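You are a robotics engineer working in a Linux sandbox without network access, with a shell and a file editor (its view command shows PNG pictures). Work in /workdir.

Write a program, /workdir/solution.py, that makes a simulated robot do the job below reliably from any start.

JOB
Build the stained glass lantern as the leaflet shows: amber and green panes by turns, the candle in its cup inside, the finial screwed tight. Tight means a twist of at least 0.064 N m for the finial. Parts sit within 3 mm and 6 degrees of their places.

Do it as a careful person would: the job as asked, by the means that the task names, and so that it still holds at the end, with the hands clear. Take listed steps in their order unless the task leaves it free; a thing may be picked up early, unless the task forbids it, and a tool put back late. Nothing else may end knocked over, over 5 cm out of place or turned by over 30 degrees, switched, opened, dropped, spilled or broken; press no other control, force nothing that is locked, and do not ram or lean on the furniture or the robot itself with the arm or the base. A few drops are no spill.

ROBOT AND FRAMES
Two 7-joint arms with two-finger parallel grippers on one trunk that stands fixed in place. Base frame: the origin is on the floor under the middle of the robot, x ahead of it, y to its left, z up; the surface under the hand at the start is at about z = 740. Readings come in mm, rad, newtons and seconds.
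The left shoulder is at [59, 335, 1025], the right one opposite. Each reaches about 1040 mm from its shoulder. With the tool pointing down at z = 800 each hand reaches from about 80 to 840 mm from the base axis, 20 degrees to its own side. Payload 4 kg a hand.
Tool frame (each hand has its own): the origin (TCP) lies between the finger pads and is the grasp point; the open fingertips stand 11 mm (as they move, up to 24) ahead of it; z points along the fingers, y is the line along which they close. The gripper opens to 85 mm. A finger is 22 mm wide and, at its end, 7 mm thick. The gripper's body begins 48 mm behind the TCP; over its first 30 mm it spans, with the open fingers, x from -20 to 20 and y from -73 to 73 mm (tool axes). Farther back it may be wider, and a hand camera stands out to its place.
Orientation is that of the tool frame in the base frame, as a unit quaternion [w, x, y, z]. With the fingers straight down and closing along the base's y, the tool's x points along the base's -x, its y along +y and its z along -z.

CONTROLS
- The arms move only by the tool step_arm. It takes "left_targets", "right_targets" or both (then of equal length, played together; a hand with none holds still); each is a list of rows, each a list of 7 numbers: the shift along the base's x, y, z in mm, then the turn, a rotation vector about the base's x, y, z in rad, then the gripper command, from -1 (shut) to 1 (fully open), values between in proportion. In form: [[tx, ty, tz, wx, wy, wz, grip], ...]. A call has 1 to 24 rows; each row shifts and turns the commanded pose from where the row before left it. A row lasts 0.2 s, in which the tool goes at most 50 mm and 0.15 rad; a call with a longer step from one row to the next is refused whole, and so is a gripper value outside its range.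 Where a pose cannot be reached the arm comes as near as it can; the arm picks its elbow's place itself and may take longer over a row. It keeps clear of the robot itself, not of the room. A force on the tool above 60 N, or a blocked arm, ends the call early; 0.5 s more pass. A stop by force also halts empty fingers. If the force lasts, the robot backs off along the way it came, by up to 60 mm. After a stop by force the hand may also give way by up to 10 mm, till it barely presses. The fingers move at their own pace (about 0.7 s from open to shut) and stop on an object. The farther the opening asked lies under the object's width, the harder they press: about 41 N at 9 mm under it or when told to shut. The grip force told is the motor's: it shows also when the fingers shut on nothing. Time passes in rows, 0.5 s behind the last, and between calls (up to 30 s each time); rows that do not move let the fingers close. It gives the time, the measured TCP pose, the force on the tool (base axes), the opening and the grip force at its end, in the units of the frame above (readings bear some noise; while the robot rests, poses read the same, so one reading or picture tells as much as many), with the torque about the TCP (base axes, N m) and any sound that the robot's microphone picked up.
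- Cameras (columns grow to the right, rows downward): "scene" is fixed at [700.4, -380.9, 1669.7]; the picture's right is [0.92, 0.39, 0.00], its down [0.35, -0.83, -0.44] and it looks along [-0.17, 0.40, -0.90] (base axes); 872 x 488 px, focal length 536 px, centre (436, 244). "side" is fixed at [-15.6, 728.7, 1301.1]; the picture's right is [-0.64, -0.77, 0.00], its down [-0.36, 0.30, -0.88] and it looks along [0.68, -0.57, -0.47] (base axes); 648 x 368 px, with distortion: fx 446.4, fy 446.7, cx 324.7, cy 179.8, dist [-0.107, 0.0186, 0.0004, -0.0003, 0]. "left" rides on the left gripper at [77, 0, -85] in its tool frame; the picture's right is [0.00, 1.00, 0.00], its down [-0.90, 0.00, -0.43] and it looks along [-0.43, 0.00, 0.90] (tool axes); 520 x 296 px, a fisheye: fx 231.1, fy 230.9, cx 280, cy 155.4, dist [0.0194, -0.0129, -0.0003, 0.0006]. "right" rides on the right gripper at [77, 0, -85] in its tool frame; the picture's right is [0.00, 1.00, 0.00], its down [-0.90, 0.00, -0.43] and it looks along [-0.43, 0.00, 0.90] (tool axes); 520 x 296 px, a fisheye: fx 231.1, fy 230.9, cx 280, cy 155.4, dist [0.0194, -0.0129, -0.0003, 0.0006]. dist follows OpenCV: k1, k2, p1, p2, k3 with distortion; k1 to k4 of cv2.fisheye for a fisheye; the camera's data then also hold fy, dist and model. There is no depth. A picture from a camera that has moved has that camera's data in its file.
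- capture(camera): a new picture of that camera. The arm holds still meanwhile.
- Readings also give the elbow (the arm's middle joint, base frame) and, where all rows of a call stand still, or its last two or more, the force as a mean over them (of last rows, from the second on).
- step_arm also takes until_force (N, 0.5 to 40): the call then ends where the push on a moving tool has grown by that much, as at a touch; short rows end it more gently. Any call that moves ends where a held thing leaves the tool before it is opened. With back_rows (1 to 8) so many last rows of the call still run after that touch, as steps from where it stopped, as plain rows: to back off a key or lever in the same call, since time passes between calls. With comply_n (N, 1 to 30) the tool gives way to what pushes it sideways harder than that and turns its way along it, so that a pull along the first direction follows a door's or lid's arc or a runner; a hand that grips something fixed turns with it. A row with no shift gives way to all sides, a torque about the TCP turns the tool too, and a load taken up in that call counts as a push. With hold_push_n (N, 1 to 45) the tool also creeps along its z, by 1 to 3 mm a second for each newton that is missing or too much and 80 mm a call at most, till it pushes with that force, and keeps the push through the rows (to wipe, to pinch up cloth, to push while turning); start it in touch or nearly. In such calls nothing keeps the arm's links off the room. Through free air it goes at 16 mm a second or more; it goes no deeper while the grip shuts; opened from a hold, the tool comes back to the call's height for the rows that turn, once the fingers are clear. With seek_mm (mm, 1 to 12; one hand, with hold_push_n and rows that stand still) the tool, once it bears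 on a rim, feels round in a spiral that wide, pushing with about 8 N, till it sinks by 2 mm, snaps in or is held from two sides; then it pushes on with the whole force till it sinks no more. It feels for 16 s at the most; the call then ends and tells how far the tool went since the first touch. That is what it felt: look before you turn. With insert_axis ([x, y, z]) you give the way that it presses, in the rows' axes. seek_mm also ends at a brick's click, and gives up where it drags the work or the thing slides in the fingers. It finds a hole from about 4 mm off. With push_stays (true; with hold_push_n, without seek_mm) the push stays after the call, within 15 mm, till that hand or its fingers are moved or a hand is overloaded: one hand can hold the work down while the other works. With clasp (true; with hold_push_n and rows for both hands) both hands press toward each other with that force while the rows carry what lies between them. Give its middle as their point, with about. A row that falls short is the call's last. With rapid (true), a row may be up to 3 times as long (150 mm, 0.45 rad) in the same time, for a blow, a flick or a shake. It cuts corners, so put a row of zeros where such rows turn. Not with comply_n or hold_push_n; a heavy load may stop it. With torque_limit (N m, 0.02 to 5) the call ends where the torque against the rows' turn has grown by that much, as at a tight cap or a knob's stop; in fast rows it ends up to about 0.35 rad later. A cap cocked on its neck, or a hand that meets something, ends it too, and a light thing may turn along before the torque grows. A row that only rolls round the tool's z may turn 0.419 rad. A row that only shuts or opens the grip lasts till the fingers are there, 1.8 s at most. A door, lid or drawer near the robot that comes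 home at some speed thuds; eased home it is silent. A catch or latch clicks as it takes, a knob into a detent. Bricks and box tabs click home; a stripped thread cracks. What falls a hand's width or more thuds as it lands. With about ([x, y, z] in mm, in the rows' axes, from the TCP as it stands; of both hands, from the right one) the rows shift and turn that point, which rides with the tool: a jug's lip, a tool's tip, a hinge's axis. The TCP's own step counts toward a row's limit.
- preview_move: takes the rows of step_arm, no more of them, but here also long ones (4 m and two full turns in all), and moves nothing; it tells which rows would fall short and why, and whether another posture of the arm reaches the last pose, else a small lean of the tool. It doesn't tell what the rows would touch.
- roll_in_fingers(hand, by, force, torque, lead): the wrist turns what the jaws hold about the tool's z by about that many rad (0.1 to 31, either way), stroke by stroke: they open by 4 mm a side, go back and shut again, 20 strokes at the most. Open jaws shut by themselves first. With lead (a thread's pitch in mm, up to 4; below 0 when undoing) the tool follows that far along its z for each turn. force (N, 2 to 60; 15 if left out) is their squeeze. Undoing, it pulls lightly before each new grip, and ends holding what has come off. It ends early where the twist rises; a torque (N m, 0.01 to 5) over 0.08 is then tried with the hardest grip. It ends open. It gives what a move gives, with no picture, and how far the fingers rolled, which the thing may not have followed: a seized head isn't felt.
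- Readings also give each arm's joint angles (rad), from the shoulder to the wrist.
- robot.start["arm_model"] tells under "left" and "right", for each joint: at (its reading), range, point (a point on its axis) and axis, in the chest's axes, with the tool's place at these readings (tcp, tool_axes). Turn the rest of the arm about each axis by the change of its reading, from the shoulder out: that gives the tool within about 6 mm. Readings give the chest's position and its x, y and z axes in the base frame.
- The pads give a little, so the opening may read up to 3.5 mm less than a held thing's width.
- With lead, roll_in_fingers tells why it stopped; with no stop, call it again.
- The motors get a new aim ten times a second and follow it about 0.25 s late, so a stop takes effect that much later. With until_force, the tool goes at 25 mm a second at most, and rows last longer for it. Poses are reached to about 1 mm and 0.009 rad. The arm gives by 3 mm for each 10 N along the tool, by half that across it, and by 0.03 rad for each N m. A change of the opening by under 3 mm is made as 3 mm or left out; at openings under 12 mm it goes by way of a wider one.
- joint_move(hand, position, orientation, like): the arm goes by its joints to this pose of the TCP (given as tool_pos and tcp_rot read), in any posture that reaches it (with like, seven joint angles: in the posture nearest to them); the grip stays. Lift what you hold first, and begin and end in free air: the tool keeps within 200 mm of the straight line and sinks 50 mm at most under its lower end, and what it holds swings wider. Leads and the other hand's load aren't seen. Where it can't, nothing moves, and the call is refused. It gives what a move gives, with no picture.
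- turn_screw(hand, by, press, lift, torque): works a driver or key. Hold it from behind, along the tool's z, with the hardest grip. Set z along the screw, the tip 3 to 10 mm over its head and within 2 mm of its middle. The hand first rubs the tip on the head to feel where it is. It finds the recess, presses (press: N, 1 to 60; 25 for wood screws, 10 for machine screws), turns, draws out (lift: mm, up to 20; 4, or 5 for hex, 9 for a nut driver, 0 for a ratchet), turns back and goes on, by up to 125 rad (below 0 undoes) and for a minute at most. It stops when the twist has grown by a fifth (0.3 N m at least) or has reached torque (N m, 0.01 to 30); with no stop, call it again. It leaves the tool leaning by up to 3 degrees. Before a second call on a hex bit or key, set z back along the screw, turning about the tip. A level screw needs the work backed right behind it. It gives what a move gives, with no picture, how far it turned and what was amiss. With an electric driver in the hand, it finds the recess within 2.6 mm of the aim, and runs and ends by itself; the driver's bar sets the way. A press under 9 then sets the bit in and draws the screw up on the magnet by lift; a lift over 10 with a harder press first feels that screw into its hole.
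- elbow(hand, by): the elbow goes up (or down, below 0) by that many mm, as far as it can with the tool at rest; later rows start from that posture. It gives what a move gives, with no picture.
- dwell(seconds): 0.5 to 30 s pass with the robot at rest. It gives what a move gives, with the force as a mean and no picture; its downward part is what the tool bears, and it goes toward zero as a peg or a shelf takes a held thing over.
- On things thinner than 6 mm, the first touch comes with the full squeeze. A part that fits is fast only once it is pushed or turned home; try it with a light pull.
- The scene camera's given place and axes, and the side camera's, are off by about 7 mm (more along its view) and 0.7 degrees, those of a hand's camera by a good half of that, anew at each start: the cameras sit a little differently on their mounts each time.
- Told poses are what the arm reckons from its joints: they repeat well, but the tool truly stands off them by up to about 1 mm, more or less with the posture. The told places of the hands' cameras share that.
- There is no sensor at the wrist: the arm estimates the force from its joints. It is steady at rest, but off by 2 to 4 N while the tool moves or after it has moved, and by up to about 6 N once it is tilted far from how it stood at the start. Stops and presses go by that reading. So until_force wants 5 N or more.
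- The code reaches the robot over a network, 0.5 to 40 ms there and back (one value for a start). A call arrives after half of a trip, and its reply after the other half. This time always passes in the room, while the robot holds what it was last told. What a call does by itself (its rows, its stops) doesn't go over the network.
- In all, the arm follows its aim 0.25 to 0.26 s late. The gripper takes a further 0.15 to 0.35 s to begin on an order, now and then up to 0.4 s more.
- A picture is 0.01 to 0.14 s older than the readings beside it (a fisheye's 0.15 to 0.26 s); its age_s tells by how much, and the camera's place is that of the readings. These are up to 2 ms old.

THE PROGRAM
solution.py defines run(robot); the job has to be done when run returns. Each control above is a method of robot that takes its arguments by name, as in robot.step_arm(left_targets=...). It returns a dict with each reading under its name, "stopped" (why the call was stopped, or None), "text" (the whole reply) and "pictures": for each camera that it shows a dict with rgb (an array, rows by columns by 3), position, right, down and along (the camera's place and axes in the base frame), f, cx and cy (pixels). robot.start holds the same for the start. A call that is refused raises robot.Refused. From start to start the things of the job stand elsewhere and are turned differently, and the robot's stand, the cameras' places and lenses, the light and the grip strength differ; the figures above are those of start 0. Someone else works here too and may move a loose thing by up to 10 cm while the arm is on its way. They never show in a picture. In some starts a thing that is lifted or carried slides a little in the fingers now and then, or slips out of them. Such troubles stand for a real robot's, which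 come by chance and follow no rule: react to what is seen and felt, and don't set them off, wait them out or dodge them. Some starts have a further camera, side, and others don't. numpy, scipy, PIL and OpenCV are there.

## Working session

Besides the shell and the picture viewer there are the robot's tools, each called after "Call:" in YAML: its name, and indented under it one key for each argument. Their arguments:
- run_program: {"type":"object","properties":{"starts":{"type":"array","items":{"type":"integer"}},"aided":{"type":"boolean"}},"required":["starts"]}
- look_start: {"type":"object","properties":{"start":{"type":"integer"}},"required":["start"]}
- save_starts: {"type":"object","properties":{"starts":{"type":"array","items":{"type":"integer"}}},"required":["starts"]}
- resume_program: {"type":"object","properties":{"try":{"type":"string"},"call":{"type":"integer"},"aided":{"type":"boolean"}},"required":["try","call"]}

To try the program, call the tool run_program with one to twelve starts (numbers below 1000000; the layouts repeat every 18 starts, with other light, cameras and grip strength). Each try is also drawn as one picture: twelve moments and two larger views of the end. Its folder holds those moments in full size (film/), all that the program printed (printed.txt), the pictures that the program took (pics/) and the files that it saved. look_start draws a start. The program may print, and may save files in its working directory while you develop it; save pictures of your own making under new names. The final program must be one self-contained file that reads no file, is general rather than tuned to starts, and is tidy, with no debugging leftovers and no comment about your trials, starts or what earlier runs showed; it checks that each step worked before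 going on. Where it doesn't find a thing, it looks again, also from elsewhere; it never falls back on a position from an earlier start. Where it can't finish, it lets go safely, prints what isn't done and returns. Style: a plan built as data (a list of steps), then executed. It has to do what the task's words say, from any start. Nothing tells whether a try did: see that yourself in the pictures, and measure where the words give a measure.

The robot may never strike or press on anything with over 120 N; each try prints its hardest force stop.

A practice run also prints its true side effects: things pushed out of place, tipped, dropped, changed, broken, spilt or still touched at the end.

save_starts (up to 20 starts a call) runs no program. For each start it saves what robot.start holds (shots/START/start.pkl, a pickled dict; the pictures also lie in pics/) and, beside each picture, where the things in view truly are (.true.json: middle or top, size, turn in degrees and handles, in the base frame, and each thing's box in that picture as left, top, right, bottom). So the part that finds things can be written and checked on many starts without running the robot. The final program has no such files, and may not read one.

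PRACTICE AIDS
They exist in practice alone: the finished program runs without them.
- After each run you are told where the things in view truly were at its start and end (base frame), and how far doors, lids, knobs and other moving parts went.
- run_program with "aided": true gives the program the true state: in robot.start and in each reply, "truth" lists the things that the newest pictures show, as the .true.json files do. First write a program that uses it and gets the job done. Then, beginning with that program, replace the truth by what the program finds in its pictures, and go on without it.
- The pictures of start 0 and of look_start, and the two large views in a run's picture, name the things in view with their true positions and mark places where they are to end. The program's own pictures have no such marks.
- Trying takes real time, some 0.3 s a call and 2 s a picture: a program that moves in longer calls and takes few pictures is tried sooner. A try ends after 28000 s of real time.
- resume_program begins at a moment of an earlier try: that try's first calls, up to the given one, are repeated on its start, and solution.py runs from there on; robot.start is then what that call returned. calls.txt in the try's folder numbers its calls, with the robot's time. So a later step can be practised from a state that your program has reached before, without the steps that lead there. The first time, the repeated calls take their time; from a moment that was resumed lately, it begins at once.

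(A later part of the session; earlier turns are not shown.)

Call:
run_program:
  starts: [4009,4010,4011,4012,4013,4014,4015,4016,4017]

```text
start 4009: the program ran to its end; ended at 714 s after 439 calls; force stops 0; side effects: none; picture: runs/061_start4009/film.png
truly, at the start (base frame, mm): lantern frame middle [619.0, 18.0, 797.0], turned -36.0 degrees; candle cup middle [478.0, 190.0, 752.0], turned 25.0 degrees; lantern candle middle [424.0, 31.0, 761.0], turned 81.0 degrees; amber pane middle [619.0, 212.0, 798.0], turned -100.0 degrees; amber pane middle [667.0, 204.0, 798.0], turned -100.0 degrees; amber pane middle [714.0, 196.0, 798.0], turned -100.0 degrees; green pane middle [421.0, -170.0, 798.0], turned -89.0 degrees; green pane middle [469.0, -170.0, 798.0], turned -89.0 degrees; green pane middle [517.0, -169.0, 798.0], turned -89.0 degrees; lantern roof middle [475.0, 405.0, 778.0], turned 156.0 degrees; finial middle [628.0, -222.0, 752.0], turned 148.0 degrees; pane rack middle [665.0, 204.0, 754.0], turned -100.0 degrees; pane rack middle [468.0, -170.0, 754.0], turned -89.0 degrees; lantern leaflet middle [885.0, 7.0, 873.0], turned -90.0 degrees
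truly, at the end (base frame, mm): lantern frame middle [563.0, -11.0, 797.0], turned -44.0 degrees; candle cup middle [562.0, -11.0, 786.0], turned 141.0 degrees; lantern candle middle [561.0, -11.0, 799.0], turned -159.0 degrees; amber pane middle [601.0, 30.0, 804.0], turned 136.0 degrees; amber pane middle [508.0, 3.0, 804.0], turned -104.0 degrees; amber pane middle [578.0, -65.0, 804.0], turned 17.0 degrees; green pane middle [547.0, 42.0, 804.0], turned 16.0 degrees; green pane middle [524.0, -51.0, 804.0], turned -43.0 degrees; green pane middle [617.0, -24.0, 804.0], turned 76.0 degrees; lantern roof middle [563.0, -11.0, 885.0], turned 16.0 degrees; finial middle [563.0, -11.0, 934.0], turned -176.0 degrees; pane rack middle [467.0, -170.0, 754.0], turned -90.0 degrees
The lantern is built.

start 4010: the program ran to its end; ended at 752 s after 466 calls; force stops 0; side effects: none; picture: runs/061_start4010/film.png
truly, at the start (base frame, mm): lantern frame middle [623.0, 101.0, 797.0], turned -48.0 degrees; candle cup middle [381.0, 183.0, 752.0], turned 2.0 degrees; lantern candle middle [384.0, 40.0, 761.0], turned -80.0 degrees; amber pane middle [586.0, 309.0, 798.0], turned -93.0 degrees; amber pane middle [634.0, 306.0, 798.0], turned -93.0 degrees; amber pane middle [682.0, 303.0, 798.0], turned -93.0 degrees; green pane middle [459.0, -109.0, 798.0], turned -123.0 degrees; green pane middle [499.0, -135.0, 798.0], turned -123.0 degrees; green pane middle [539.0, -160.0, 798.0], turned -123.0 degrees; lantern roof middle [472.0, 570.0, 778.0], turned -153.0 degrees; finial middle [618.0, -276.0, 752.0], turned 153.0 degrees; pane rack middle [498.0, -134.0, 754.0], turned -123.0 degrees; pane rack middle [632.0, 306.0, 754.0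], turned -93.0 degrees
truly, at the end (base frame, mm): lantern frame middle [563.0, 13.0, 797.0], turned -60.0 degrees; candle cup middle [564.0, 13.0, 786.0], turned 105.0 degrees; lantern candle middle [564.0, 14.0, 799.0], turned 27.0 degrees; amber pane middle [612.0, 40.0, 804.0], turned 119.0 degrees; amber pane middle [515.0, 41.0, 804.0], turned -120.0 degrees; amber pane middle [562.0, -43.0, 804.0], turned 0.0 degrees; green pane middle [564.0, 68.0, 804.0], turned 0.0 degrees; green pane middle [515.0, -16.0, 804.0], turned 119.0 degrees; green pane middle [611.0, -16.0, 804.0], turned -121.0 degrees; lantern roof middle [564.0, 13.0, 885.0], turned 60.0 degrees; finial middle [564.0, 13.0, 934.0], turned -171.0 degrees; pane rack middle [498.0, -134.0, 754.0], turned -123.0 degrees; pane rack middle [632.0, 306.0, 754.0], turned -93.0 degrees
The lantern is built.

start 4011: the program ran to its end; ended at 782 s after 502 calls; force stops 0; side effects: none; picture: runs/061_start4011/film.png
truly, at the start (base frame, mm): lantern frame middle [725.0, 27.0, 797.0], turned 121.0 degrees; candle cup middle [506.0, 107.0, 752.0], turned 111.0 degrees; lantern candle middle [495.0, -67.0, 761.0], turned -121.0 degrees; amber pane middle [619.0, 233.0, 798.0], turned -94.0 degrees; amber pane middle [667.0, 230.0, 798.0], turned -94.0 degrees; amber pane middle [715.0, 227.0, 798.0], turned -94.0 degrees; green pane middle [498.0, -234.0, 798.0], turned -85.0 degrees; green pane middle [546.0, -230.0, 798.0], turned -85.0 degrees; green pane middle [594.0, -225.0, 798.0], turned -85.0 degrees; lantern roof middle [729.0, 369.0, 778.0], turned -177.0 degrees; finial middle [728.0, -248.0, 752.0], turned -22.0 degrees; pane rack middle [544.0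, -230.0, 754.0], turned -85.0 degrees; pane rack middle [666.0, 230.0, 754.0], turned -94.0 degrees
truly, at the end (base frame, mm): lantern frame middle [564.0, 3.0, 797.0], turned 112.0 degrees; candle cup middle [563.0, 4.0, 786.0], turned -100.0 degrees; lantern candle middle [562.0, 4.0, 799.0], turned 30.0 degrees; amber pane middle [615.0, 25.0, 804.0], turned 112.0 degrees; amber pane middle [520.0, 37.0, 804.0], turned -128.0 degrees; amber pane middle [557.0, -52.0, 804.0], turned -8.0 degrees; green pane middle [571.0, 60.0, 804.0], turned 172.0 degrees; green pane middle [513.0, -18.0, 804.0], turned -68.0 degrees; green pane middle [608.0, -30.0, 804.0], turned 52.0 degrees; lantern roof middle [564.0, 3.0, 885.0], turned -9.0 degrees; finial middle [564.0, 3.0, 934.0], turned 152.0 degrees; pane rack middle [544.0, -230.0, 754.0], turned -85.0 degrees; pane rack middle [665.0, 230.0, 754.0], turned -94.0 degrees
The lantern is built.

start 4012: the program ran to its end; ended at 794 s after 529 calls; force stops 0; side effects: none; picture: runs/061_start4012/film.png
truly, at the start (base frame, mm): lantern frame middle [619.0, 67.0, 797.0], turned 28.0 degrees; candle cup middle [351.0, 71.0, 752.0], turned -124.0 degrees; lantern candle middle [434.0, -29.0, 761.0], turned -161.0 degrees; amber pane middle [458.0, 237.0, 798.0], turned -54.0 degrees; amber pane middle [497.0, 265.0, 798.0], turned -54.0 degrees; amber pane middle [537.0, 293.0, 798.0], turned -54.0 degrees; green pane middle [612.0, -115.0, 798.0], turned -85.0 degrees; green pane middle [660.0, -112.0, 798.0], turned -85.0 degrees; green pane middle [708.0, -108.0, 798.0], turned -85.0 degrees; lantern roof middle [441.0, 500.0, 778.0], turned 30.0 degrees; finial middle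 [525.0, -265.0, 752.0], turned -163.0 degrees; pane rack middle [496.0, 264.0, 754.0], turned -54.0 degrees; pane rack middle [658.0, -112.0, 754.0], turned -85.0 degrees; lantern leaflet middle [885.0, 184.0, 873.0], turned -89.0 degrees
truly, at the end (base frame, mm): lantern frame middle [551.0, 10.0, 797.0], turned 24.0 degrees; candle cup middle [551.0, 9.0, 786.0], turned 2.0 degrees; lantern candle middle [550.0, 9.0, 799.0], turned -33.0 degrees; amber pane middle [585.0, 55.0, 804.0], turned -36.0 degrees; amber pane middle [496.0, 15.0, 804.0], turned 84.0 degrees; amber pane middle [574.0, -42.0, 804.0], turned -156.0 degrees; green pane middle [529.0, 61.0, 804.0], turned 24.0 degrees; green pane middle [518.0, -35.0, 804.0], turned -36.0 degrees; green pane middle [607.0, 4.0, 804.0], turned 84.0 degrees; lantern roof middle [552.0, 10.0, 885.0], turned -156.0 degrees; finial middle [552.0, 10.0, 934.0], turned -20.0 degrees; pane rack middle [496.0, 264.0, 754.0], turned -54.0 degrees; pane rack middle [658.0, -112.0, 754.0], turned -85.0 degrees
Setback: the finial was not seen where it was expected
The lantern is built.

start 4013: the program ran to its end; ended at 785 s after 515 calls; force stops 0; side effects: none; picture: runs/061_start4013/film.png
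truly, at the start (base frame, mm): lantern frame middle [644.0, 65.0, 797.0], turned -162.0 degrees; candle cup middle [434.0, 60.0, 752.0], turned 60.0 degrees; lantern candle middle [493.0, -232.0, 761.0], turned -27.0 degrees; amber pane middle [541.0, 266.0, 798.0], turned -110.0 degrees; amber pane middle [586.0, 250.0, 798.0], turned -110.0 degrees; amber pane middle [631.0, 233.0, 798.0], turned -110.0 degrees; green pane middle [557.0, -138.0, 798.0], turned -74.0 degrees; green pane middle [603.0, -124.0, 798.0], turned -74.0 degrees; green pane middle [649.0, -111.0, 798.0], turned -74.0 degrees; lantern roof middle [538.0, 446.0, 778.0], turned -61.0 degrees; finial middle [563.0, -240.0, 752.0], turned -49.0 degrees; pane rack middle [601.0, -125.0, 754.0], turned -74.0 degrees; pane rack middle [584.0, 250.0, 754.0], turned -110.0 degrees
truly, at the end (base frame, mm): lantern frame middle [559.0, 3.0, 797.0], turned 171.0 degrees; candle cup middle [560.0, 3.0, 786.0], turned 153.0 degrees; lantern candle middle [560.0, 3.0, 799.0], turned 165.0 degrees; amber pane middle [568.0, 58.0, 804.0], turned 171.0 degrees; amber pane middle [508.0, -18.0, 804.0], turned -69.0 degrees; amber pane middle [602.0, -33.0, 804.0], turned -130.0 degrees; green pane middle [516.0, 38.0, 804.0], turned -129.0 degrees; green pane middle [550.0, -52.0, 804.0], turned -9.0 degrees; green pane middle [612.0, 23.0, 804.0], turned -69.0 degrees; lantern roof middle [559.0, 2.0, 885.0], turned 172.0 degrees; finial middle [559.0, 2.0, 934.0], turned -160.0 degrees; pane rack middle [601.0, -125.0, 754.0], turned -74.0 degrees; pane rack middle [584.0, 250.0, 754.0], turned -110.0 degrees
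The lantern is built.

start 4014: the program ran to its end; ended at 824 s after 526 calls; force stops 0; side effects: none; picture: runs/061_start4014/film.png
truly, at the start (base frame, mm): lantern frame middle [646.0, 88.0, 797.0], turned 85.0 degrees; candle cup middle [494.0, 74.0, 752.0], turned -109.0 degrees; lantern candle middle [682.0, -71.0, 761.0], turned -141.0 degrees; amber pane middle [589.0, 280.0, 798.0], turned -105.0 degrees; amber pane middle [636.0, 267.0, 798.0], turned -105.0 degrees; amber pane middle [682.0, 255.0, 798.0], turned -105.0 degrees; green pane middle [563.0, -201.0, 798.0], turned -117.0 degrees; green pane middle [606.0, -224.0, 798.0], turned -117.0 degrees; green pane middle [648.0, -246.0, 798.0], turned -117.0 degrees; lantern roof middle [519.0, 448.0, 778.0], turned 81.0 degrees; finial middle [725.0, -253.0, 752.0], turned 68.0 degrees; pane rack middle [604.0, -223.0, 754.0], turned -117.0 degrees; pane rack middle [634.0, 268.0, 754.0], turned -105.0 degrees
truly, at the end (base frame, mm): lantern frame middle [564.0, -2.0, 797.0], turned 66.0 degrees; candle cup middle [564.0, -2.0, 786.0], turned -7.0 degrees; lantern candle middle [564.0, -2.0, 799.0], turned -18.0 degrees; amber pane middle [610.0, 31.0, 804.0], turned 126.0 degrees; amber pane middle [513.0, 20.0, 804.0], turned -114.0 degrees; amber pane middle [570.0, -57.0, 804.0], turned -174.0 degrees; green pane middle [559.0, 54.0, 804.0], turned 6.0 degrees; green pane middle [520.0, -35.0, 804.0], turned 127.0 degrees; green pane middle [616.0, -25.0, 804.0], turned -114.0 degrees; lantern roof middle [564.0, -2.0, 885.0], turned -54.0 degrees; finial middle [564.0, -2.0, 934.0], turned -153.0 degrees; pane rack middle [604.0, -223.0, 754.0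], turned -117.0 degrees; pane rack middle [634.0, 268.0, 754.0], turned -105.0 degrees
The lantern is built.

start 4015: the program ran to its end; ended at 722 s after 458 calls; force stops 0; side effects: none; picture: runs/061_start4015/film.png
truly, at the start (base frame, mm): lantern frame middle [596.0, 1.0, 797.0], turned -167.0 degrees; candle cup middle [533.0, 147.0, 752.0], turned -143.0 degrees; lantern candle middle [443.0, 5.0, 761.0], turned 25.0 degrees; amber pane middle [502.0, 310.0, 798.0], turned -93.0 degrees; amber pane middle [550.0, 308.0, 798.0], turned -93.0 degrees; amber pane middle [598.0, 305.0, 798.0], turned -93.0 degrees; green pane middle [540.0, -159.0, 798.0], turned -95.0 degrees; green pane middle [588.0, -163.0, 798.0], turned -95.0 degrees; green pane middle [635.0, -167.0, 798.0], turned -95.0 degrees; lantern roof middle [693.0, 503.0, 778.0], turned 164.0 degrees; finial middle [449.0, -264.0, 752.0], turned 112.0 degrees; pane rack middle [586.0, -163.0, 754.0], turned -95.0 degrees; pane rack middle [548.0, 308.0, 754.0], turned -93.0 degrees
truly, at the end (base frame, mm): lantern frame middle [561.0, -13.0, 797.0], turned -179.0 degrees; candle cup middle [561.0, -13.0, 786.0], turned 164.0 degrees; lantern candle middle [561.0, -13.0, 799.0], turned 125.0 degrees; amber pane middle [609.0, 14.0, 804.0], turned 121.0 degrees; amber pane middle [512.0, 14.0, 804.0], turned -119.0 degrees; amber pane middle [561.0, -69.0, 804.0], turned 0.0 degrees; green pane middle [561.0, 43.0, 804.0], turned 1.0 degrees; green pane middle [513.0, -41.0, 804.0], turned -60.0 degrees; green pane middle [609.0, -41.0, 804.0], turned 61.0 degrees; lantern roof middle [561.0, -13.0, 885.0], turned 1.0 degrees; finial middle [561.0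, -13.0, 934.0], turned 154.0 degrees; pane rack middle [548.0, 308.0, 754.0], turned -93.0 degrees; pane rack middle [586.0, -163.0, 754.0], turned -95.0 degrees
Setback: the cup was not seen where it was expected
The lantern is built.

start 4016: the program ran to its end; ended at 739 s after 482 calls; force stops 0; side effects: none; picture: runs/061_start4016/film.png
truly, at the start (base frame, mm): lantern frame middle [574.0, -26.0, 797.0], turned 105.0 degrees; candle cup middle [411.0, 65.0, 752.0], turned -12.0 degrees; lantern candle middle [402.0, -46.0, 761.0], turned 102.0 degrees; amber pane middle [518.0, 167.0, 798.0], turned -86.0 degrees; amber pane middle [566.0, 171.0, 798.0], turned -86.0 degrees; amber pane middle [614.0, 174.0, 798.0], turned -86.0 degrees; green pane middle [605.0, -213.0, 798.0], turned -98.0 degrees; green pane middle [653.0, -219.0, 798.0], turned -98.0 degrees; green pane middle [701.0, -226.0, 798.0], turned -98.0 degrees; lantern roof middle [620.0, 385.0, 778.0], turned 158.0 degrees; finial middle [639.0, -335.0, 752.0], turned 97.0 degrees; pane rack middle [564.0, 171.0, 754.0], turned -86.0 degrees; lantern leaflet middle [874.0, -2.0, 873.0], turned -88.0 degrees; pane rack middle [651.0, -219.0, 754.0], turned -98.0 degrees
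truly, at the end (base frame, mm): lantern frame middle [563.0, -10.0, 797.0], turned 108.0 degrees; candle cup middle [563.0, -11.0, 786.0], turned 133.0 degrees; lantern candle middle [562.0, -10.0, 799.0], turned -8.0 degrees; amber pane middle [575.0, 44.0, 804.0], turned -12.0 degrees; amber pane middle [510.0, -28.0, 804.0], turned 108.0 degrees; amber pane middle [604.0, -49.0, 804.0], turned 48.0 degrees; green pane middle [522.0, 27.0, 804.0], turned -132.0 degrees; green pane middle [551.0, -65.0, 804.0], turned -12.0 degrees; green pane middle [616.0, 7.0, 804.0], turned -73.0 degrees; lantern roof middle [563.0, -10.0, 885.0], turned -11.0 degrees; finial middle [563.0, -10.0, 934.0], turned -105.0 degrees; pane rack middle [651.0, -219.0, 754.0], turned -98.0 degrees; pane rack middle [564.0, 171.0, 754.0], turned -86.0 degrees
Setback: the roof was not seen where it was expected
Setback: something slipped out of the right hand
The lantern is built.

start 4017: the program ran to its end; ended at 773 s after 490 calls; force stops 0; side effects: none; picture: runs/061_start4017/film.png
truly, at the start (base frame, mm): lantern frame middle [669.0, 61.0, 797.0], turned 148.0 degrees; candle cup middle [424.0, 29.0, 752.0], turned -128.0 degrees; lantern candle middle [511.0, -150.0, 761.0], turned 168.0 degrees; amber pane middle [512.0, 246.0, 798.0], turned -63.0 degrees; amber pane middle [555.0, 269.0, 798.0], turned -63.0 degrees; amber pane middle [597.0, 291.0, 798.0], turned -63.0 degrees; green pane middle [644.0, -232.0, 798.0], turned -113.0 degrees; green pane middle [688.0, -251.0, 798.0], turned -113.0 degrees; green pane middle [732.0, -270.0, 798.0], turned -113.0 degrees; lantern roof middle [625.0, 485.0, 778.0], turned -19.0 degrees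; finial middle [596.0, -449.0, 752.0], turned 150.0 degrees; pane rack middle [553.0, 268.0, 754.0], turned -63.0 degrees; pane rack middle [687.0, -251.0, 754.0], turned -113.0 degrees
truly, at the end (base frame, mm): lantern frame middle [559.0, -16.0, 797.0], turned 126.0 degrees; candle cup middle [559.0, -17.0, 786.0], turned -24.0 degrees; lantern candle middle [558.0, -17.0, 799.0], turned -80.0 degrees; amber pane middle [605.0, 17.0, 804.0], turned -54.0 degrees; amber pane middle [508.0, 7.0, 804.0], turned 66.0 degrees; amber pane middle [565.0, -71.0, 804.0], turned -174.0 degrees; green pane middle [553.0, 40.0, 804.0], turned 6.0 degrees; green pane middle [513.0, -49.0, 804.0], turned -54.0 degrees; green pane middle [610.0, -39.0, 804.0], turned 66.0 degrees; lantern roof middle [559.0, -17.0, 885.0], turned -174.0 degrees; finial middle [559.0, -17.0, 934.0], turned 165.0 degrees; pane rack middle [553.0, 268.0, 754.0], turned -63.0 degrees; pane rack middle [687.0, -251.0, 754.0], turned -113.0 degrees
The lantern is built.
```

```bash
cd /workdir; ls runs/060_start4000 runs/060_start4000/film | head -30; grep roll_in runs/060_start4000/calls.txt; grep -h "roll_in_fingers" runs/050_start304[12]/notes.txt | cut -c1-260
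```

```text
runs/060_start4000:
calls.txt
film
film.png
pics
printed.txt
solution.py

runs/060_start4000/film:
00_0s.png
01_24s.png
02_52s.png
03_87s.png
04_116s.png
05_144s.png
06_182s.png
07_228s.png
08_286s.png
09_402s.png
10_500s.png
11_734s.png
446 585.8 s roll_in_fingers
447 660.0 s roll_in_fingers
448 712.7 s roll_in_fingers
449 724.7 s roll_in_fingers
   >> roll_in_fingers 663.1 twist_tight<screw_finial ['fingers rolled: 16.406', 'strokes: 6']
   >> roll_in_fingers 736.8 twist_tight<screw_finial ['fingers rolled: 15.882', 'strokes: 6']
   >> roll_in_fingers 776.7 twist_tight<screw_finial ['fingers rolled: 5.166', 'strokes: 4', 'stopped: the twist at the wrist rose to the torque asked for']
   >> roll_in_fingers 789.0 twist_tight<screw_finial ['fingers rolled: 0.157', 'strokes: 2', 'stopped: the twist at the wrist rose to the torque asked for']
   >> roll_in_fingers 715.0 twist_tight<screw_finial ['fingers rolled: 17.977', 'strokes: 6']
   >> roll_in_fingers 774.5 twist_tight<screw_finial ['fingers rolled: 12.566', 'strokes: 5']
   >> roll_in_fingers 825.7 twist_tight<screw_finial ['fingers rolled: 6.964', 'strokes: 5', 'stopped: the twist at the wrist rose to the torque asked for']
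   >> roll_in_fingers 837.6 twist_tight<screw_finial ['fingers rolled: 0.035', 'strokes: 2', 'stopped: the twist at the wrist rose to the torque asked for']
```

View /workdir/runs/061_start4016/film.png

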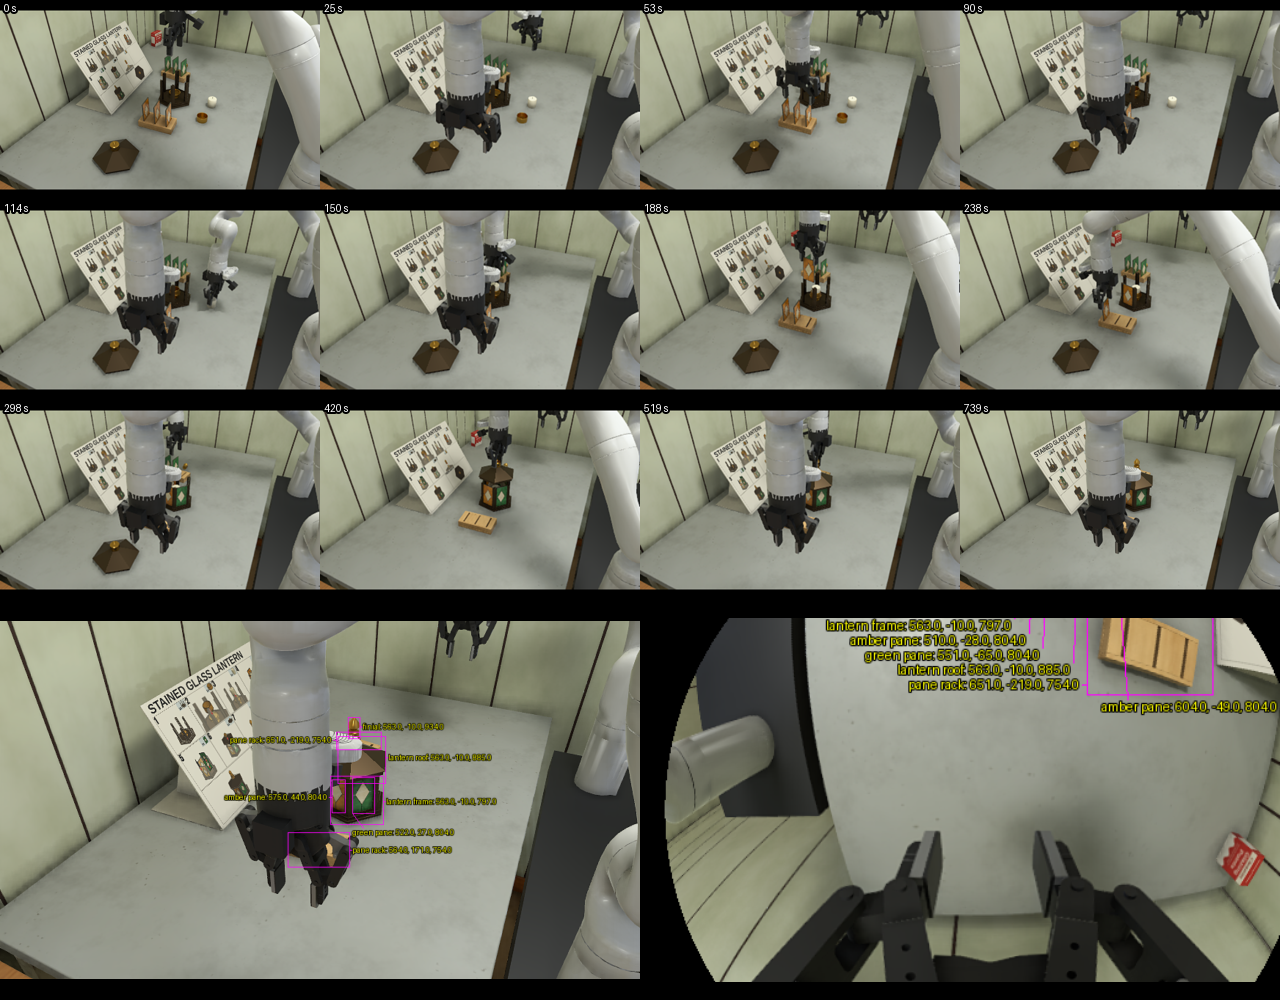

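```bash
cd /workdir && for d in runs/060_* runs/061_*; do echo $(basename $d) rolls=$(grep -c roll_in $d/calls.txt) $(grep -c Setback $d/printed.txt); done | paste - - - ; diff solution.py runs/061_start4017/solution.py && echo same; ls tmp/*.png | head -40
```

```text
060_start4000 rolls=4 0	060_start4001 rolls=4 0	060_start4002 rolls=4 0
060_start4003 rolls=4 2	060_start4004 rolls=4 3	060_start4005 rolls=4 0
060_start4006 rolls=4 2	060_start4007 rolls=4 2	060_start4008 rolls=4 1
061_start4009 rolls=4 0	061_start4010 rolls=4 0	061_start4011 rolls=4 0
061_start4012 rolls=4 1	061_start4013 rolls=4 0	061_start4014 rolls=4 0
061_start4015 rolls=4 1	061_start4016 rolls=4 2	061_start4017 rolls=4 0
same
tmp/a.png
tmp/b.png
tmp/e0.png
tmp/e1.png
tmp/e2.png
tmp/e3.png
tmp/leaf.png
tmp/low.png
tmp/ortho.png
tmp/sheet0.png
tmp/sheet1.png
tmp/sheet2.png
tmp/show.png
tmp/show_a.png
```

Call:
run_program:
  starts: [51234,62345,73456,84567,95678,106789,217890,328901,439012,540123,651234,762345]

```text
start 51234: the program ran to its end; ended at 762 s after 501 calls; force stops 0; side effects: none; picture: runs/062_start51234/film.png
truly, at the start (base frame, mm): lantern frame middle [628.0, 48.0, 797.0], turned -71.0 degrees; candle cup middle [445.0, 167.0, 752.0], turned 46.0 degrees; lantern candle middle [431.0, 0.0, 761.0], turned -62.0 degrees; amber pane middle [579.0, 220.0, 798.0], turned -76.0 degrees; amber pane middle [626.0, 231.0, 798.0], turned -76.0 degrees; amber pane middle [672.0, 243.0, 798.0], turned -76.0 degrees; green pane middle [605.0, -200.0, 798.0], turned -96.0 degrees; green pane middle [653.0, -206.0, 798.0], turned -96.0 degrees; green pane middle [701.0, -211.0, 798.0], turned -96.0 degrees; lantern roof middle [625.0, 384.0, 778.0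], turned -88.0 degrees; finial middle [383.0, -220.0, 752.0], turned 39.0 degrees; pane rack middle [624.0, 231.0, 754.0], turned -76.0 degrees; pane rack middle [651.0, -205.0, 754.0], turned -96.0 degrees; lantern leaflet middle [872.0, 39.0, 873.0], turned -86.0 degrees
truly, at the end (base frame, mm): lantern frame middle [564.0, -10.0, 797.0], turned -76.0 degrees; candle cup middle [564.0, -11.0, 786.0], turned -167.0 degrees; lantern candle middle [563.0, -11.0, 799.0], turned 83.0 degrees; amber pane middle [579.0, 44.0, 804.0], turned -16.0 degrees; amber pane middle [509.0, -24.0, 804.0], turned 104.0 degrees; amber pane middle [603.0, -49.0, 804.0], turned 44.0 degrees; green pane middle [525.0, 31.0, 804.0], turned 44.0 degrees; green pane middle [548.0, -63.0, 804.0], turned -16.0 degrees; green pane middle [618.0, 3.0, 804.0], turned -76.0 degrees; lantern roof middle [563.0, -10.0, 885.0], turned 105.0 degrees; finial middle [563.0, -10.0, 934.0], turned -173.0 degrees; pane rack middle [651.0, -205.0, 754.0], turned -96.0 degrees; pane rack middle [624.0, 231.0, 754.0], turned -76.0 degrees
The lantern is built.

start 62345: the program ran to its end; ended at 750 s after 663 calls; force stops 0; side effects: none; picture: runs/062_start62345/film.png
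truly, at the start (base frame, mm): lantern frame middle [696.0, -11.0, 797.0], turned 87.0 degrees; candle cup middle [461.0, -39.0, 752.0], turned -143.0 degrees; lantern candle middle [531.0, -126.0, 761.0], turned -92.0 degrees; amber pane middle [680.0, 307.0, 798.0], turned -125.0 degrees; amber pane middle [719.0, 279.0, 798.0], turned -125.0 degrees; amber pane middle [759.0, 252.0, 798.0], turned -125.0 degrees; green pane middle [636.0, -187.0, 798.0], turned -84.0 degrees; green pane middle [683.0, -182.0, 798.0], turned -84.0 degrees; green pane middle [731.0, -177.0, 798.0], turned -84.0 degrees; lantern roof middle [746.0, 490.0, 778.0], turned 60.0 degrees; finial middle [635.0, -278.0, 752.0], turned -79.0 degrees; pane rack middle [682.0, -182.0, 754.0], turned -84.0 degrees; pane rack middle [718.0, 280.0, 754.0], turned -125.0 degrees
truly, at the end (base frame, mm): lantern frame middle [560.0, -7.0, 797.0], turned 88.0 degrees; candle cup middle [559.0, -6.0, 786.0], turned 75.0 degrees; lantern candle middle [559.0, -6.0, 799.0], turned 139.0 degrees; amber pane middle [590.0, 41.0, 804.0], turned -32.0 degrees; amber pane middle [503.0, -5.0, 804.0], turned 88.0 degrees; amber pane middle [585.0, -56.0, 804.0], turned -152.0 degrees; green pane middle [533.0, 43.0, 804.0], turned -152.0 degrees; green pane middle [530.0, -54.0, 804.0], turned -32.0 degrees; green pane middle [616.0, -8.0, 804.0], turned 88.0 degrees; lantern roof middle [560.0, -5.0, 885.0], turned -152.0 degrees; finial middle [702.0, -244.0, 752.0], turned 50.0 degrees; pane rack middle [682.0, -182.0, 754.0], turned -84.0 degrees
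Setback: the finial was not seen where it was expected
Setback: no hand can get at the finial
Setback: no hand can get at the finial
Setback: no hand can get at the finial
Setback: no hand can get at the finial
Setback: no hand can get at the finial
Setback: no hand can get at the finial
Setback: no hand can get at the finial
Setback: no hand can get at the finial
Setback: no hand can get at the finial
Setback: no hand can get at the finial
Setback: no hand can get at the finial
Not done: screw the finial tight; take the hands away

start 73456: the program ran to its end; ended at 717 s after 442 calls; force stops 0; side effects: none; picture: runs/062_start73456/film.png
truly, at the start (base frame, mm): lantern frame middle [619.0, 67.0, 797.0], turned 27.0 degrees; candle cup middle [351.0, 71.0, 752.0], turned -124.0 degrees; lantern candle middle [434.0, -29.0, 761.0], turned -161.0 degrees; amber pane middle [459.0, 237.0, 798.0], turned -54.0 degrees; amber pane middle [498.0, 265.0, 798.0], turned -54.0 degrees; amber pane middle [537.0, 293.0, 798.0], turned -54.0 degrees; green pane middle [612.0, -116.0, 798.0], turned -85.0 degrees; green pane middle [660.0, -112.0, 798.0], turned -85.0 degrees; green pane middle [708.0, -108.0, 798.0], turned -85.0 degrees; lantern roof middle [441.0, 499.0, 778.0], turned 30.0 degrees; finial middle [525.0, -265.0, 752.0], turned -163.0 degrees; pane rack middle [496.0, 264.0, 754.0], turned -54.0 degrees; pane rack middle [658.0, -112.0, 754.0], turned -85.0 degrees; lantern leaflet middle [885.0, 184.0, 873.0], turned -89.0 degrees
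truly, at the end (base frame, mm): lantern frame middle [552.0, 22.0, 797.0], turned 26.0 degrees; candle cup middle [552.0, 21.0, 786.0], turned 6.0 degrees; lantern candle middle [552.0, 21.0, 799.0], turned -32.0 degrees; amber pane middle [583.0, 67.0, 804.0], turned -34.0 degrees; amber pane middle [496.0, 26.0, 804.0], turned 86.0 degrees; amber pane middle [576.0, -29.0, 804.0], turned -154.0 degrees; green pane middle [527.0, 72.0, 804.0], turned -154.0 degrees; green pane middle [520.0, -24.0, 804.0], turned -34.0 degrees; green pane middle [608.0, 18.0, 804.0], turned 86.0 degrees; lantern roof middle [552.0, 22.0, 885.0], turned -154.0 degrees; finial middle [552.0, 22.0, 934.0], turned 10.0 degrees; pane rack middle [496.0, 264.0, 754.0], turned -54.0 degrees; pane rack middle [658.0, -112.0, 754.0], turned -85.0 degrees
The lantern is built.

start 84567: the program ran to its end; ended at 1751 s after 1272 calls; force stops 0; side effects: ln finial is still touched; picture: runs/062_start84567/film.png
truly, at the start (base frame, mm): lantern frame middle [669.0, 61.0, 797.0], turned 148.0 degrees; candle cup middle [424.0, 29.0, 752.0], turned -128.0 degrees; lantern candle middle [511.0, -150.0, 761.0], turned 168.0 degrees; amber pane middle [512.0, 246.0, 798.0], turned -63.0 degrees; amber pane middle [555.0, 269.0, 798.0], turned -63.0 degrees; amber pane middle [597.0, 291.0, 798.0], turned -63.0 degrees; green pane middle [644.0, -232.0, 798.0], turned -113.0 degrees; green pane middle [688.0, -251.0, 798.0], turned -113.0 degrees; green pane middle [732.0, -270.0, 798.0], turned -113.0 degrees; lantern roof middle [625.0, 485.0, 778.0], turned -19.0 degrees; finial middle [596.0, -449.0, 752.0], turned 150.0 degrees; pane rack middle [553.0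, 268.0, 754.0], turned -63.0 degrees; pane rack middle [687.0, -251.0, 754.0], turned -113.0 degrees
truly, at the end (base frame, mm): lantern frame middle [566.0, -3.0, 797.0], turned 137.0 degrees; candle cup middle [566.0, -4.0, 786.0], turned -14.0 degrees; lantern candle middle [566.0, -3.0, 799.0], turned -73.0 degrees; amber pane middle [604.0, 39.0, 804.0], turned -43.0 degrees; amber pane middle [511.0, 9.0, 804.0], turned 77.0 degrees; amber pane middle [583.0, -56.0, 804.0], turned -163.0 degrees; green pane middle [550.0, 50.0, 804.0], turned 17.0 degrees; green pane middle [528.0, -45.0, 804.0], turned -43.0 degrees; green pane middle [621.0, -15.0, 804.0], turned -103.0 degrees; lantern roof middle [421.0, 499.0, 960.0], turned -165.0 degrees; finial middle [420.0, 498.0, 1015.0], turned 76.0 degrees; pane rack middle [553.0, 268.0, 754.0], turned -63.0 degrees; pane rack middle [687.0, -251.0, 754.0], turned -113.0 degrees
Setback: something slipped out of the right hand
Setback: the finial was not seen where it was expected
Setback: the roof is not found
Setback: the roof is not found
Setback: something is under the finial
Setback: the roof is not found
Setback: the roof is not found
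Setback: the roof is not found
Setback: something is under the finial
Setback: the roof is not found
Setback: the roof is not found
Setback: the roof is not found
Setback: something is under the finial
Setback: the roof is not found
Setback: the roof is not found
Setback: the roof is not found
Setback: something is under the finial
Setback: something is under the finial
Not done: screw the finial tight; take the hands away

start 95678: the program ran to its end; ended at 795 s after 514 calls; force stops 0; side effects: none; picture: runs/062_start95678/film.png
truly, at the start (base frame, mm): lantern frame middle [681.0, 66.0, 797.0], turned 48.0 degrees; candle cup middle [508.0, 175.0, 752.0], turned 123.0 degrees; lantern candle middle [418.0, 62.0, 761.0], turned -80.0 degrees; amber pane middle [658.0, 287.0, 798.0], turned -85.0 degrees; amber pane middle [705.0, 290.0, 798.0], turned -85.0 degrees; amber pane middle [753.0, 294.0, 798.0], turned -85.0 degrees; green pane middle [522.0, -156.0, 798.0], turned -79.0 degrees; green pane middle [569.0, -146.0, 798.0], turned -79.0 degrees; green pane middle [616.0, -137.0, 798.0], turned -79.0 degrees; lantern roof middle [480.0, 515.0, 778.0], turned -176.0 degrees; finial middle [538.0, -284.0, 752.0], turned -61.0 degrees; pane rack middle [567.0, -147.0, 754.0], turned -79.0 degrees
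truly, at the end (base frame, mm): lantern frame middle [563.0, -3.0, 797.0], turned 64.0 degrees; candle cup middle [564.0, -2.0, 786.0], turned -74.0 degrees; lantern candle middle [563.0, -1.0, 799.0], turned 77.0 degrees; amber pane middle [610.0, 28.0, 804.0], turned 124.0 degrees; amber pane middle [513.0, 22.0, 804.0], turned -117.0 degrees; amber pane middle [566.0, -59.0, 804.0], turned 4.0 degrees; green pane middle [560.0, 53.0, 804.0], turned 3.0 degrees; green pane middle [517.0, -34.0, 804.0], turned -56.0 degrees; green pane middle [613.0, -27.0, 804.0], turned 64.0 degrees; lantern roof middle [563.0, -2.0, 885.0], turned 65.0 degrees; finial middle [563.0, -2.0, 934.0], turned -97.0 degrees; pane rack middle [567.0, -147.0, 754.0], turned -78.0 degrees; pane rack middle [704.0, 290.0, 754.0], turned -85.0 degrees
Setback: something slipped out of the left hand
The lantern is built.

start 106789: the program ran to its end; ended at 722 s after 452 calls; force stops 0; side effects: none; picture: runs/062_start106789/film.png
truly, at the start (base frame, mm): lantern frame middle [619.0, 18.0, 797.0], turned -36.0 degrees; candle cup middle [478.0, 190.0, 752.0], turned 25.0 degrees; lantern candle middle [424.0, 31.0, 761.0], turned 81.0 degrees; amber pane middle [619.0, 212.0, 798.0], turned -100.0 degrees; amber pane middle [667.0, 204.0, 798.0], turned -100.0 degrees; amber pane middle [714.0, 196.0, 798.0], turned -100.0 degrees; green pane middle [421.0, -170.0, 798.0], turned -89.0 degrees; green pane middle [469.0, -170.0, 798.0], turned -89.0 degrees; green pane middle [517.0, -169.0, 798.0], turned -89.0 degrees; lantern roof middle [475.0, 405.0, 778.0], turned 156.0 degrees; finial middle [628.0, -222.0, 752.0], turned 148.0 degrees;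 pane rack middle [468.0, -170.0, 754.0], turned -89.0 degrees; pane rack middle [665.0, 204.0, 754.0], turned -100.0 degrees; lantern leaflet middle [885.0, 7.0, 873.0], turned -90.0 degrees
truly, at the end (base frame, mm): lantern frame middle [561.0, -8.0, 797.0], turned -43.0 degrees; candle cup middle [562.0, -8.0, 786.0], turned 152.0 degrees; lantern candle middle [562.0, -7.0, 799.0], turned -167.0 degrees; amber pane middle [599.0, 34.0, 804.0], turned 138.0 degrees; amber pane middle [507.0, 5.0, 804.0], turned -103.0 degrees; amber pane middle [578.0, -61.0, 804.0], turned 17.0 degrees; green pane middle [545.0, 46.0, 804.0], turned 17.0 degrees; green pane middle [523.0, -48.0, 804.0], turned -43.0 degrees; green pane middle [616.0, -21.0, 804.0], turned 77.0 degrees; lantern roof middle [561.0, -8.0, 885.0], turned 19.0 degrees; finial middle [561.0, -8.0, 934.0], turned -177.0 degrees; pane rack middle [468.0, -170.0, 754.0], turned -90.0 degrees
The lantern is built.

start 217890: the program ran to its end; ended at 814 s after 528 calls; force stops 0; side effects: none; picture: runs/062_start217890/film.png
truly, at the start (base frame, mm): lantern frame middle [646.0, 88.0, 797.0], turned 85.0 degrees; candle cup middle [494.0, 74.0, 752.0], turned -109.0 degrees; lantern candle middle [682.0, -71.0, 761.0], turned -141.0 degrees; amber pane middle [589.0, 280.0, 798.0], turned -105.0 degrees; amber pane middle [636.0, 267.0, 798.0], turned -105.0 degrees; amber pane middle [682.0, 255.0, 798.0], turned -105.0 degrees; green pane middle [563.0, -201.0, 798.0], turned -117.0 degrees; green pane middle [606.0, -224.0, 798.0], turned -117.0 degrees; green pane middle [648.0, -246.0, 798.0], turned -117.0 degrees; lantern roof middle [519.0, 448.0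, 778.0], turned 81.0 degrees; finial middle [725.0, -253.0, 752.0], turned 68.0 degrees; pane rack middle [604.0, -223.0, 754.0], turned -117.0 degrees; pane rack middle [634.0, 268.0, 754.0], turned -105.0 degrees
truly, at the end (base frame, mm): lantern frame middle [564.0, -4.0, 797.0], turned 56.0 degrees; candle cup middle [563.0, -4.0, 786.0], turned -16.0 degrees; lantern candle middle [563.0, -3.0, 799.0], turned -40.0 degrees; amber pane middle [614.0, 20.0, 804.0], turned -64.0 degrees; amber pane middle [517.0, 27.0, 804.0], turned -124.0 degrees; amber pane middle [559.0, -60.0, 804.0], turned 176.0 degrees; green pane middle [568.0, 51.0, 804.0], turned -4.0 degrees; green pane middle [513.0, -29.0, 804.0], turned 115.0 degrees; green pane middle [610.0, -35.0, 804.0], turned -124.0 degrees; lantern roof middle [563.0, -4.0, 885.0], turned -64.0 degrees; finial middle [563.0, -4.0, 934.0], turned -165.0 degrees; pane rack middle [604.0, -223.0, 754.0], turned -117.0 degrees; pane rack middle [634.0, 268.0, 754.0], turned -105.0 degrees
The lantern is built.

start 328901: the program ran to its end; ended at 723 s after 451 calls; force stops 0; side effects: none; picture: runs/062_start328901/film.png
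truly, at the start (base frame, mm): lantern frame middle [411.0, 4.0, 797.0], turned -166.0 degrees; candle cup middle [464.0, 163.0, 752.0], turned 86.0 degrees; lantern candle middle [572.0, -86.0, 761.0], turned -128.0 degrees; amber pane middle [567.0, 163.0, 798.0], turned -129.0 degrees; amber pane middle [604.0, 133.0, 798.0], turned -129.0 degrees; amber pane middle [641.0, 103.0, 798.0], turned -129.0 degrees; green pane middle [579.0, -225.0, 798.0], turned -105.0 degrees; green pane middle [625.0, -237.0, 798.0], turned -105.0 degrees; green pane middle [672.0, -250.0, 798.0], turned -105.0 degrees; lantern roof middle [537.0, 416.0, 778.0], turned -158.0 degrees; finial middle [567.0, -397.0, 752.0], turned -1.0 degrees; pane rack middle [603.0, 134.0, 754.0], turned -129.0 degrees; pane rack middle [624.0, -237.0, 754.0], turned -105.0 degrees; lantern leaflet middle [825.0, -36.0, 873.0], turned -93.0 degrees
truly, at the end (base frame, mm): lantern frame middle [411.0, 4.0, 797.0], turned -166.0 degrees; candle cup middle [412.0, 4.0, 786.0], turned -157.0 degrees; lantern candle middle [411.0, 5.0, 799.0], turned 176.0 degrees; amber pane middle [453.0, 43.0, 804.0], turned 134.0 degrees; amber pane middle [358.0, 20.0, 804.0], turned -106.0 degrees; amber pane middle [425.0, -50.0, 804.0], turned -166.0 degrees; green pane middle [398.0, 58.0, 804.0], turned 14.0 degrees; green pane middle [371.0, -35.0, 804.0], turned -46.0 degrees; green pane middle [465.0, -12.0, 804.0], turned -106.0 degrees; lantern roof middle [411.0, 4.0, 885.0], turned 14.0 degrees; finial middle [411.0, 4.0, 934.0], turned -53.0 degrees; pane rack middle [624.0, -237.0, 754.0], turned -105.0 degrees
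The lantern is built.

start 439012: the program ran to its end; ended at 783 s after 492 calls; force stops 0; side effects: none; picture: runs/062_start439012/film.png
truly, at the start (base frame, mm): lantern frame middle [602.0, 46.0, 797.0], turned 95.0 degrees; candle cup middle [454.0, 194.0, 752.0], turned 26.0 degrees; lantern candle middle [443.0, -63.0, 761.0], turned 121.0 degrees; amber pane middle [561.0, 200.0, 798.0], turned -78.0 degrees; amber pane middle [608.0, 210.0, 798.0], turned -78.0 degrees; amber pane middle [655.0, 219.0, 798.0], turned -78.0 degrees; green pane middle [611.0, -250.0, 798.0], turned -105.0 degrees; green pane middle [657.0, -263.0, 798.0], turned -105.0 degrees; green pane middle [704.0, -276.0, 798.0], turned -105.0 degrees; lantern roof middle [524.0, 396.0, 778.0], turned -21.0 degrees; finial middle [407.0, -166.0, 752.0], turned -41.0 degrees; pane rack middle [656.0, -263.0, 754.0], turned -105.0 degrees; pane rack middle [606.0, 209.0, 754.0], turned -78.0 degrees
truly, at the end (base frame, mm): lantern frame middle [555.0, 4.0, 797.0], turned 95.0 degrees; candle cup middle [555.0, 4.0, 786.0], turned 166.0 degrees; lantern candle middle [555.0, 4.0, 799.0], turned 0.0 degrees; amber pane middle [579.0, 54.0, 804.0], turned -24.0 degrees; amber pane middle [499.0, -1.0, 804.0], turned 95.0 degrees; amber pane middle [586.0, -42.0, 804.0], turned 35.0 degrees; green pane middle [522.0, 49.0, 804.0], turned 35.0 degrees; green pane middle [531.0, -47.0, 804.0], turned -25.0 degrees; green pane middle [610.0, 9.0, 804.0], turned 95.0 degrees; lantern roof middle [554.0, 4.0, 885.0], turned -145.0 degrees; finial middle [554.0, 4.0, 934.0], turned 143.0 degrees; pane rack middle [656.0, -263.0, 754.0], turned -105.0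 degrees; pane rack middle [606.0, 209.0, 754.0], turned -78.0 degrees
The lantern is built.

start 540123: the program ran to its end; ended at 845 s after 548 calls; force stops 0; side effects: none; picture: runs/062_start540123/film.png
truly, at the start (base frame, mm): lantern frame middle [725.0, 27.0, 797.0], turned 121.0 degrees; candle cup middle [506.0, 107.0, 752.0], turned 111.0 degrees; lantern candle middle [495.0, -67.0, 761.0], turned -121.0 degrees; amber pane middle [619.0, 233.0, 798.0], turned -94.0 degrees; amber pane middle [667.0, 230.0, 798.0], turned -94.0 degrees; amber pane middle [715.0, 227.0, 798.0], turned -94.0 degrees; green pane middle [498.0, -234.0, 798.0], turned -85.0 degrees; green pane middle [546.0, -230.0, 798.0], turned -85.0 degrees; green pane middle [594.0, -225.0, 798.0], turned -85.0 degrees; lantern roof middle [729.0, 369.0, 778.0], turned -177.0 degrees; finial middle [728.0, -248.0, 752.0], turned -22.0 degrees; pane rack middle [544.0, -230.0, 754.0], turned -85.0 degrees
truly, at the end (base frame, mm): lantern frame middle [562.0, 6.0, 797.0], turned 117.0 degrees; candle cup middle [563.0, 6.0, 786.0], turned -98.0 degrees; lantern candle middle [563.0, 5.0, 799.0], turned 32.0 degrees; amber pane middle [565.0, 62.0, 804.0], turned 177.0 degrees; amber pane middle [512.0, -19.0, 804.0], turned -63.0 degrees; amber pane middle [609.0, -24.0, 804.0], turned -123.0 degrees; green pane middle [515.0, 36.0, 804.0], turned -123.0 degrees; green pane middle [559.0, -50.0, 804.0], turned -3.0 degrees; green pane middle [612.0, 32.0, 804.0], turned -63.0 degrees; lantern roof middle [562.0, 6.0, 885.0], turned -2.0 degrees; finial middle [562.0, 6.0, 934.0], turned 156.0 degrees; pane rack middle [544.0, -230.0, 754.0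], turned -85.0 degrees; pane rack middle [666.0, 230.0, 754.0], turned -94.0 degrees
Setback: something slipped out of the left hand
The lantern is built.

start 651234: the program ran to its end; ended at 756 s after 503 calls; force stops 0; side effects: none; picture: runs/062_start651234/film.png
truly, at the start (base frame, mm): lantern frame middle [614.0, 42.0, 797.0], turned -89.0 degrees; candle cup middle [585.0, 211.0, 752.0], turned -161.0 degrees; lantern candle middle [437.0, -53.0, 761.0], turned 178.0 degrees; amber pane middle [521.0, 319.0, 798.0], turned -87.0 degrees; amber pane middle [569.0, 322.0, 798.0], turned -87.0 degrees; amber pane middle [617.0, 324.0, 798.0], turned -87.0 degrees; green pane middle [457.0, -192.0, 798.0], turned -98.0 degrees; green pane middle [504.0, -199.0, 798.0], turned -98.0 degrees; green pane middle [552.0, -206.0, 798.0], turned -98.0 degrees; lantern roof middle [725.0, 532.0, 778.0], turned -83.0 degrees; finial middle [636.0, -305.0, 752.0], turned 97.0 degrees; pane rack middle [503.0, -198.0, 754.0], turned -98.0 degrees; pane rack middle [567.0, 321.0, 754.0], turned -87.0 degrees
truly, at the end (base frame, mm): lantern frame middle [562.0, -8.0, 797.0], turned -116.0 degrees; candle cup middle [562.0, -8.0, 786.0], turned -88.0 degrees; lantern candle middle [561.0, -8.0, 799.0], turned 18.0 degrees; amber pane middle [609.0, 22.0, 804.0], turned 124.0 degrees; amber pane middle [512.0, 15.0, 804.0], turned -116.0 degrees; amber pane middle [566.0, -64.0, 804.0], turned 4.0 degrees; green pane middle [558.0, 48.0, 804.0], turned 4.0 degrees; green pane middle [516.0, -40.0, 804.0], turned -56.0 degrees; green pane middle [613.0, -33.0, 804.0], turned 64.0 degrees; lantern roof middle [563.0, -8.0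, 885.0], turned 124.0 degrees; finial middle [563.0, -8.0, 934.0], turned 129.0 degrees; pane rack middle [502.0, -198.0, 754.0], turned -98.0 degrees; pane rack middle [566.0, 321.0, 754.0], turned -87.0 degrees
Setback: something slipped out of the left hand
The lantern is built.

start 762345: the program ran to its end; ended at 748 s after 474 calls; force stops 0; side effects: none; picture: runs/062_start762345/film.png
truly, at the start (base frame, mm): lantern frame middle [631.0, 52.0, 797.0], turned -115.0 degrees; candle cup middle [398.0, 152.0, 752.0], turned 140.0 degrees; lantern candle middle [436.0, -34.0, 761.0], turned 116.0 degrees; amber pane middle [600.0, 324.0, 798.0], turned -95.0 degrees; amber pane middle [648.0, 319.0, 798.0], turned -95.0 degrees; amber pane middle [696.0, 315.0, 798.0], turned -95.0 degrees; green pane middle [612.0, -187.0, 798.0], turned -117.0 degrees; green pane middle [655.0, -209.0, 798.0], turned -117.0 degrees; green pane middle [698.0, -231.0, 798.0], turned -117.0 degrees; lantern roof middle [610.0, 511.0, 778.0], turned 154.0 degrees; finial middle [630.0, -354.0, 752.0], turned -10.0 degrees; pane rack middle [646.0, 319.0, 754.0], turned -95.0 degrees; pane rack middle [653.0, -208.0, 754.0], turned -117.0 degrees; lantern leaflet middle [858.0, 51.0, 873.0], turned -90.0 degrees
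truly, at the end (base frame, mm): lantern frame middle [562.0, -4.0, 797.0], turned -121.0 degrees; candle cup middle [562.0, -3.0, 786.0], turned -132.0 degrees; lantern candle middle [562.0, -3.0, 799.0], turned -145.0 degrees; amber pane middle [612.0, 23.0, 804.0], turned 119.0 degrees; amber pane middle [515.0, 25.0, 804.0], turned -121.0 degrees; amber pane middle [562.0, -60.0, 804.0], turned 179.0 degrees; green pane middle [564.0, 52.0, 804.0], turned -1.0 degrees; green pane middle [513.0, -31.0, 804.0], turned 119.0 degrees; green pane middle [610.0, -33.0, 804.0], turned -121.0 degrees; lantern roof middle [562.0, -4.0, 885.0], turned -1.0 degrees; finial middle [562.0, -4.0, 934.0], turned 147.0 degrees; pane rack middle [654.0, -208.0, 754.0], turned -117.0 degrees; pane rack middle [646.0, 319.0, 754.0], turned -95.0 degrees
Setback: something slipped out of the left hand
The lantern is built.
```

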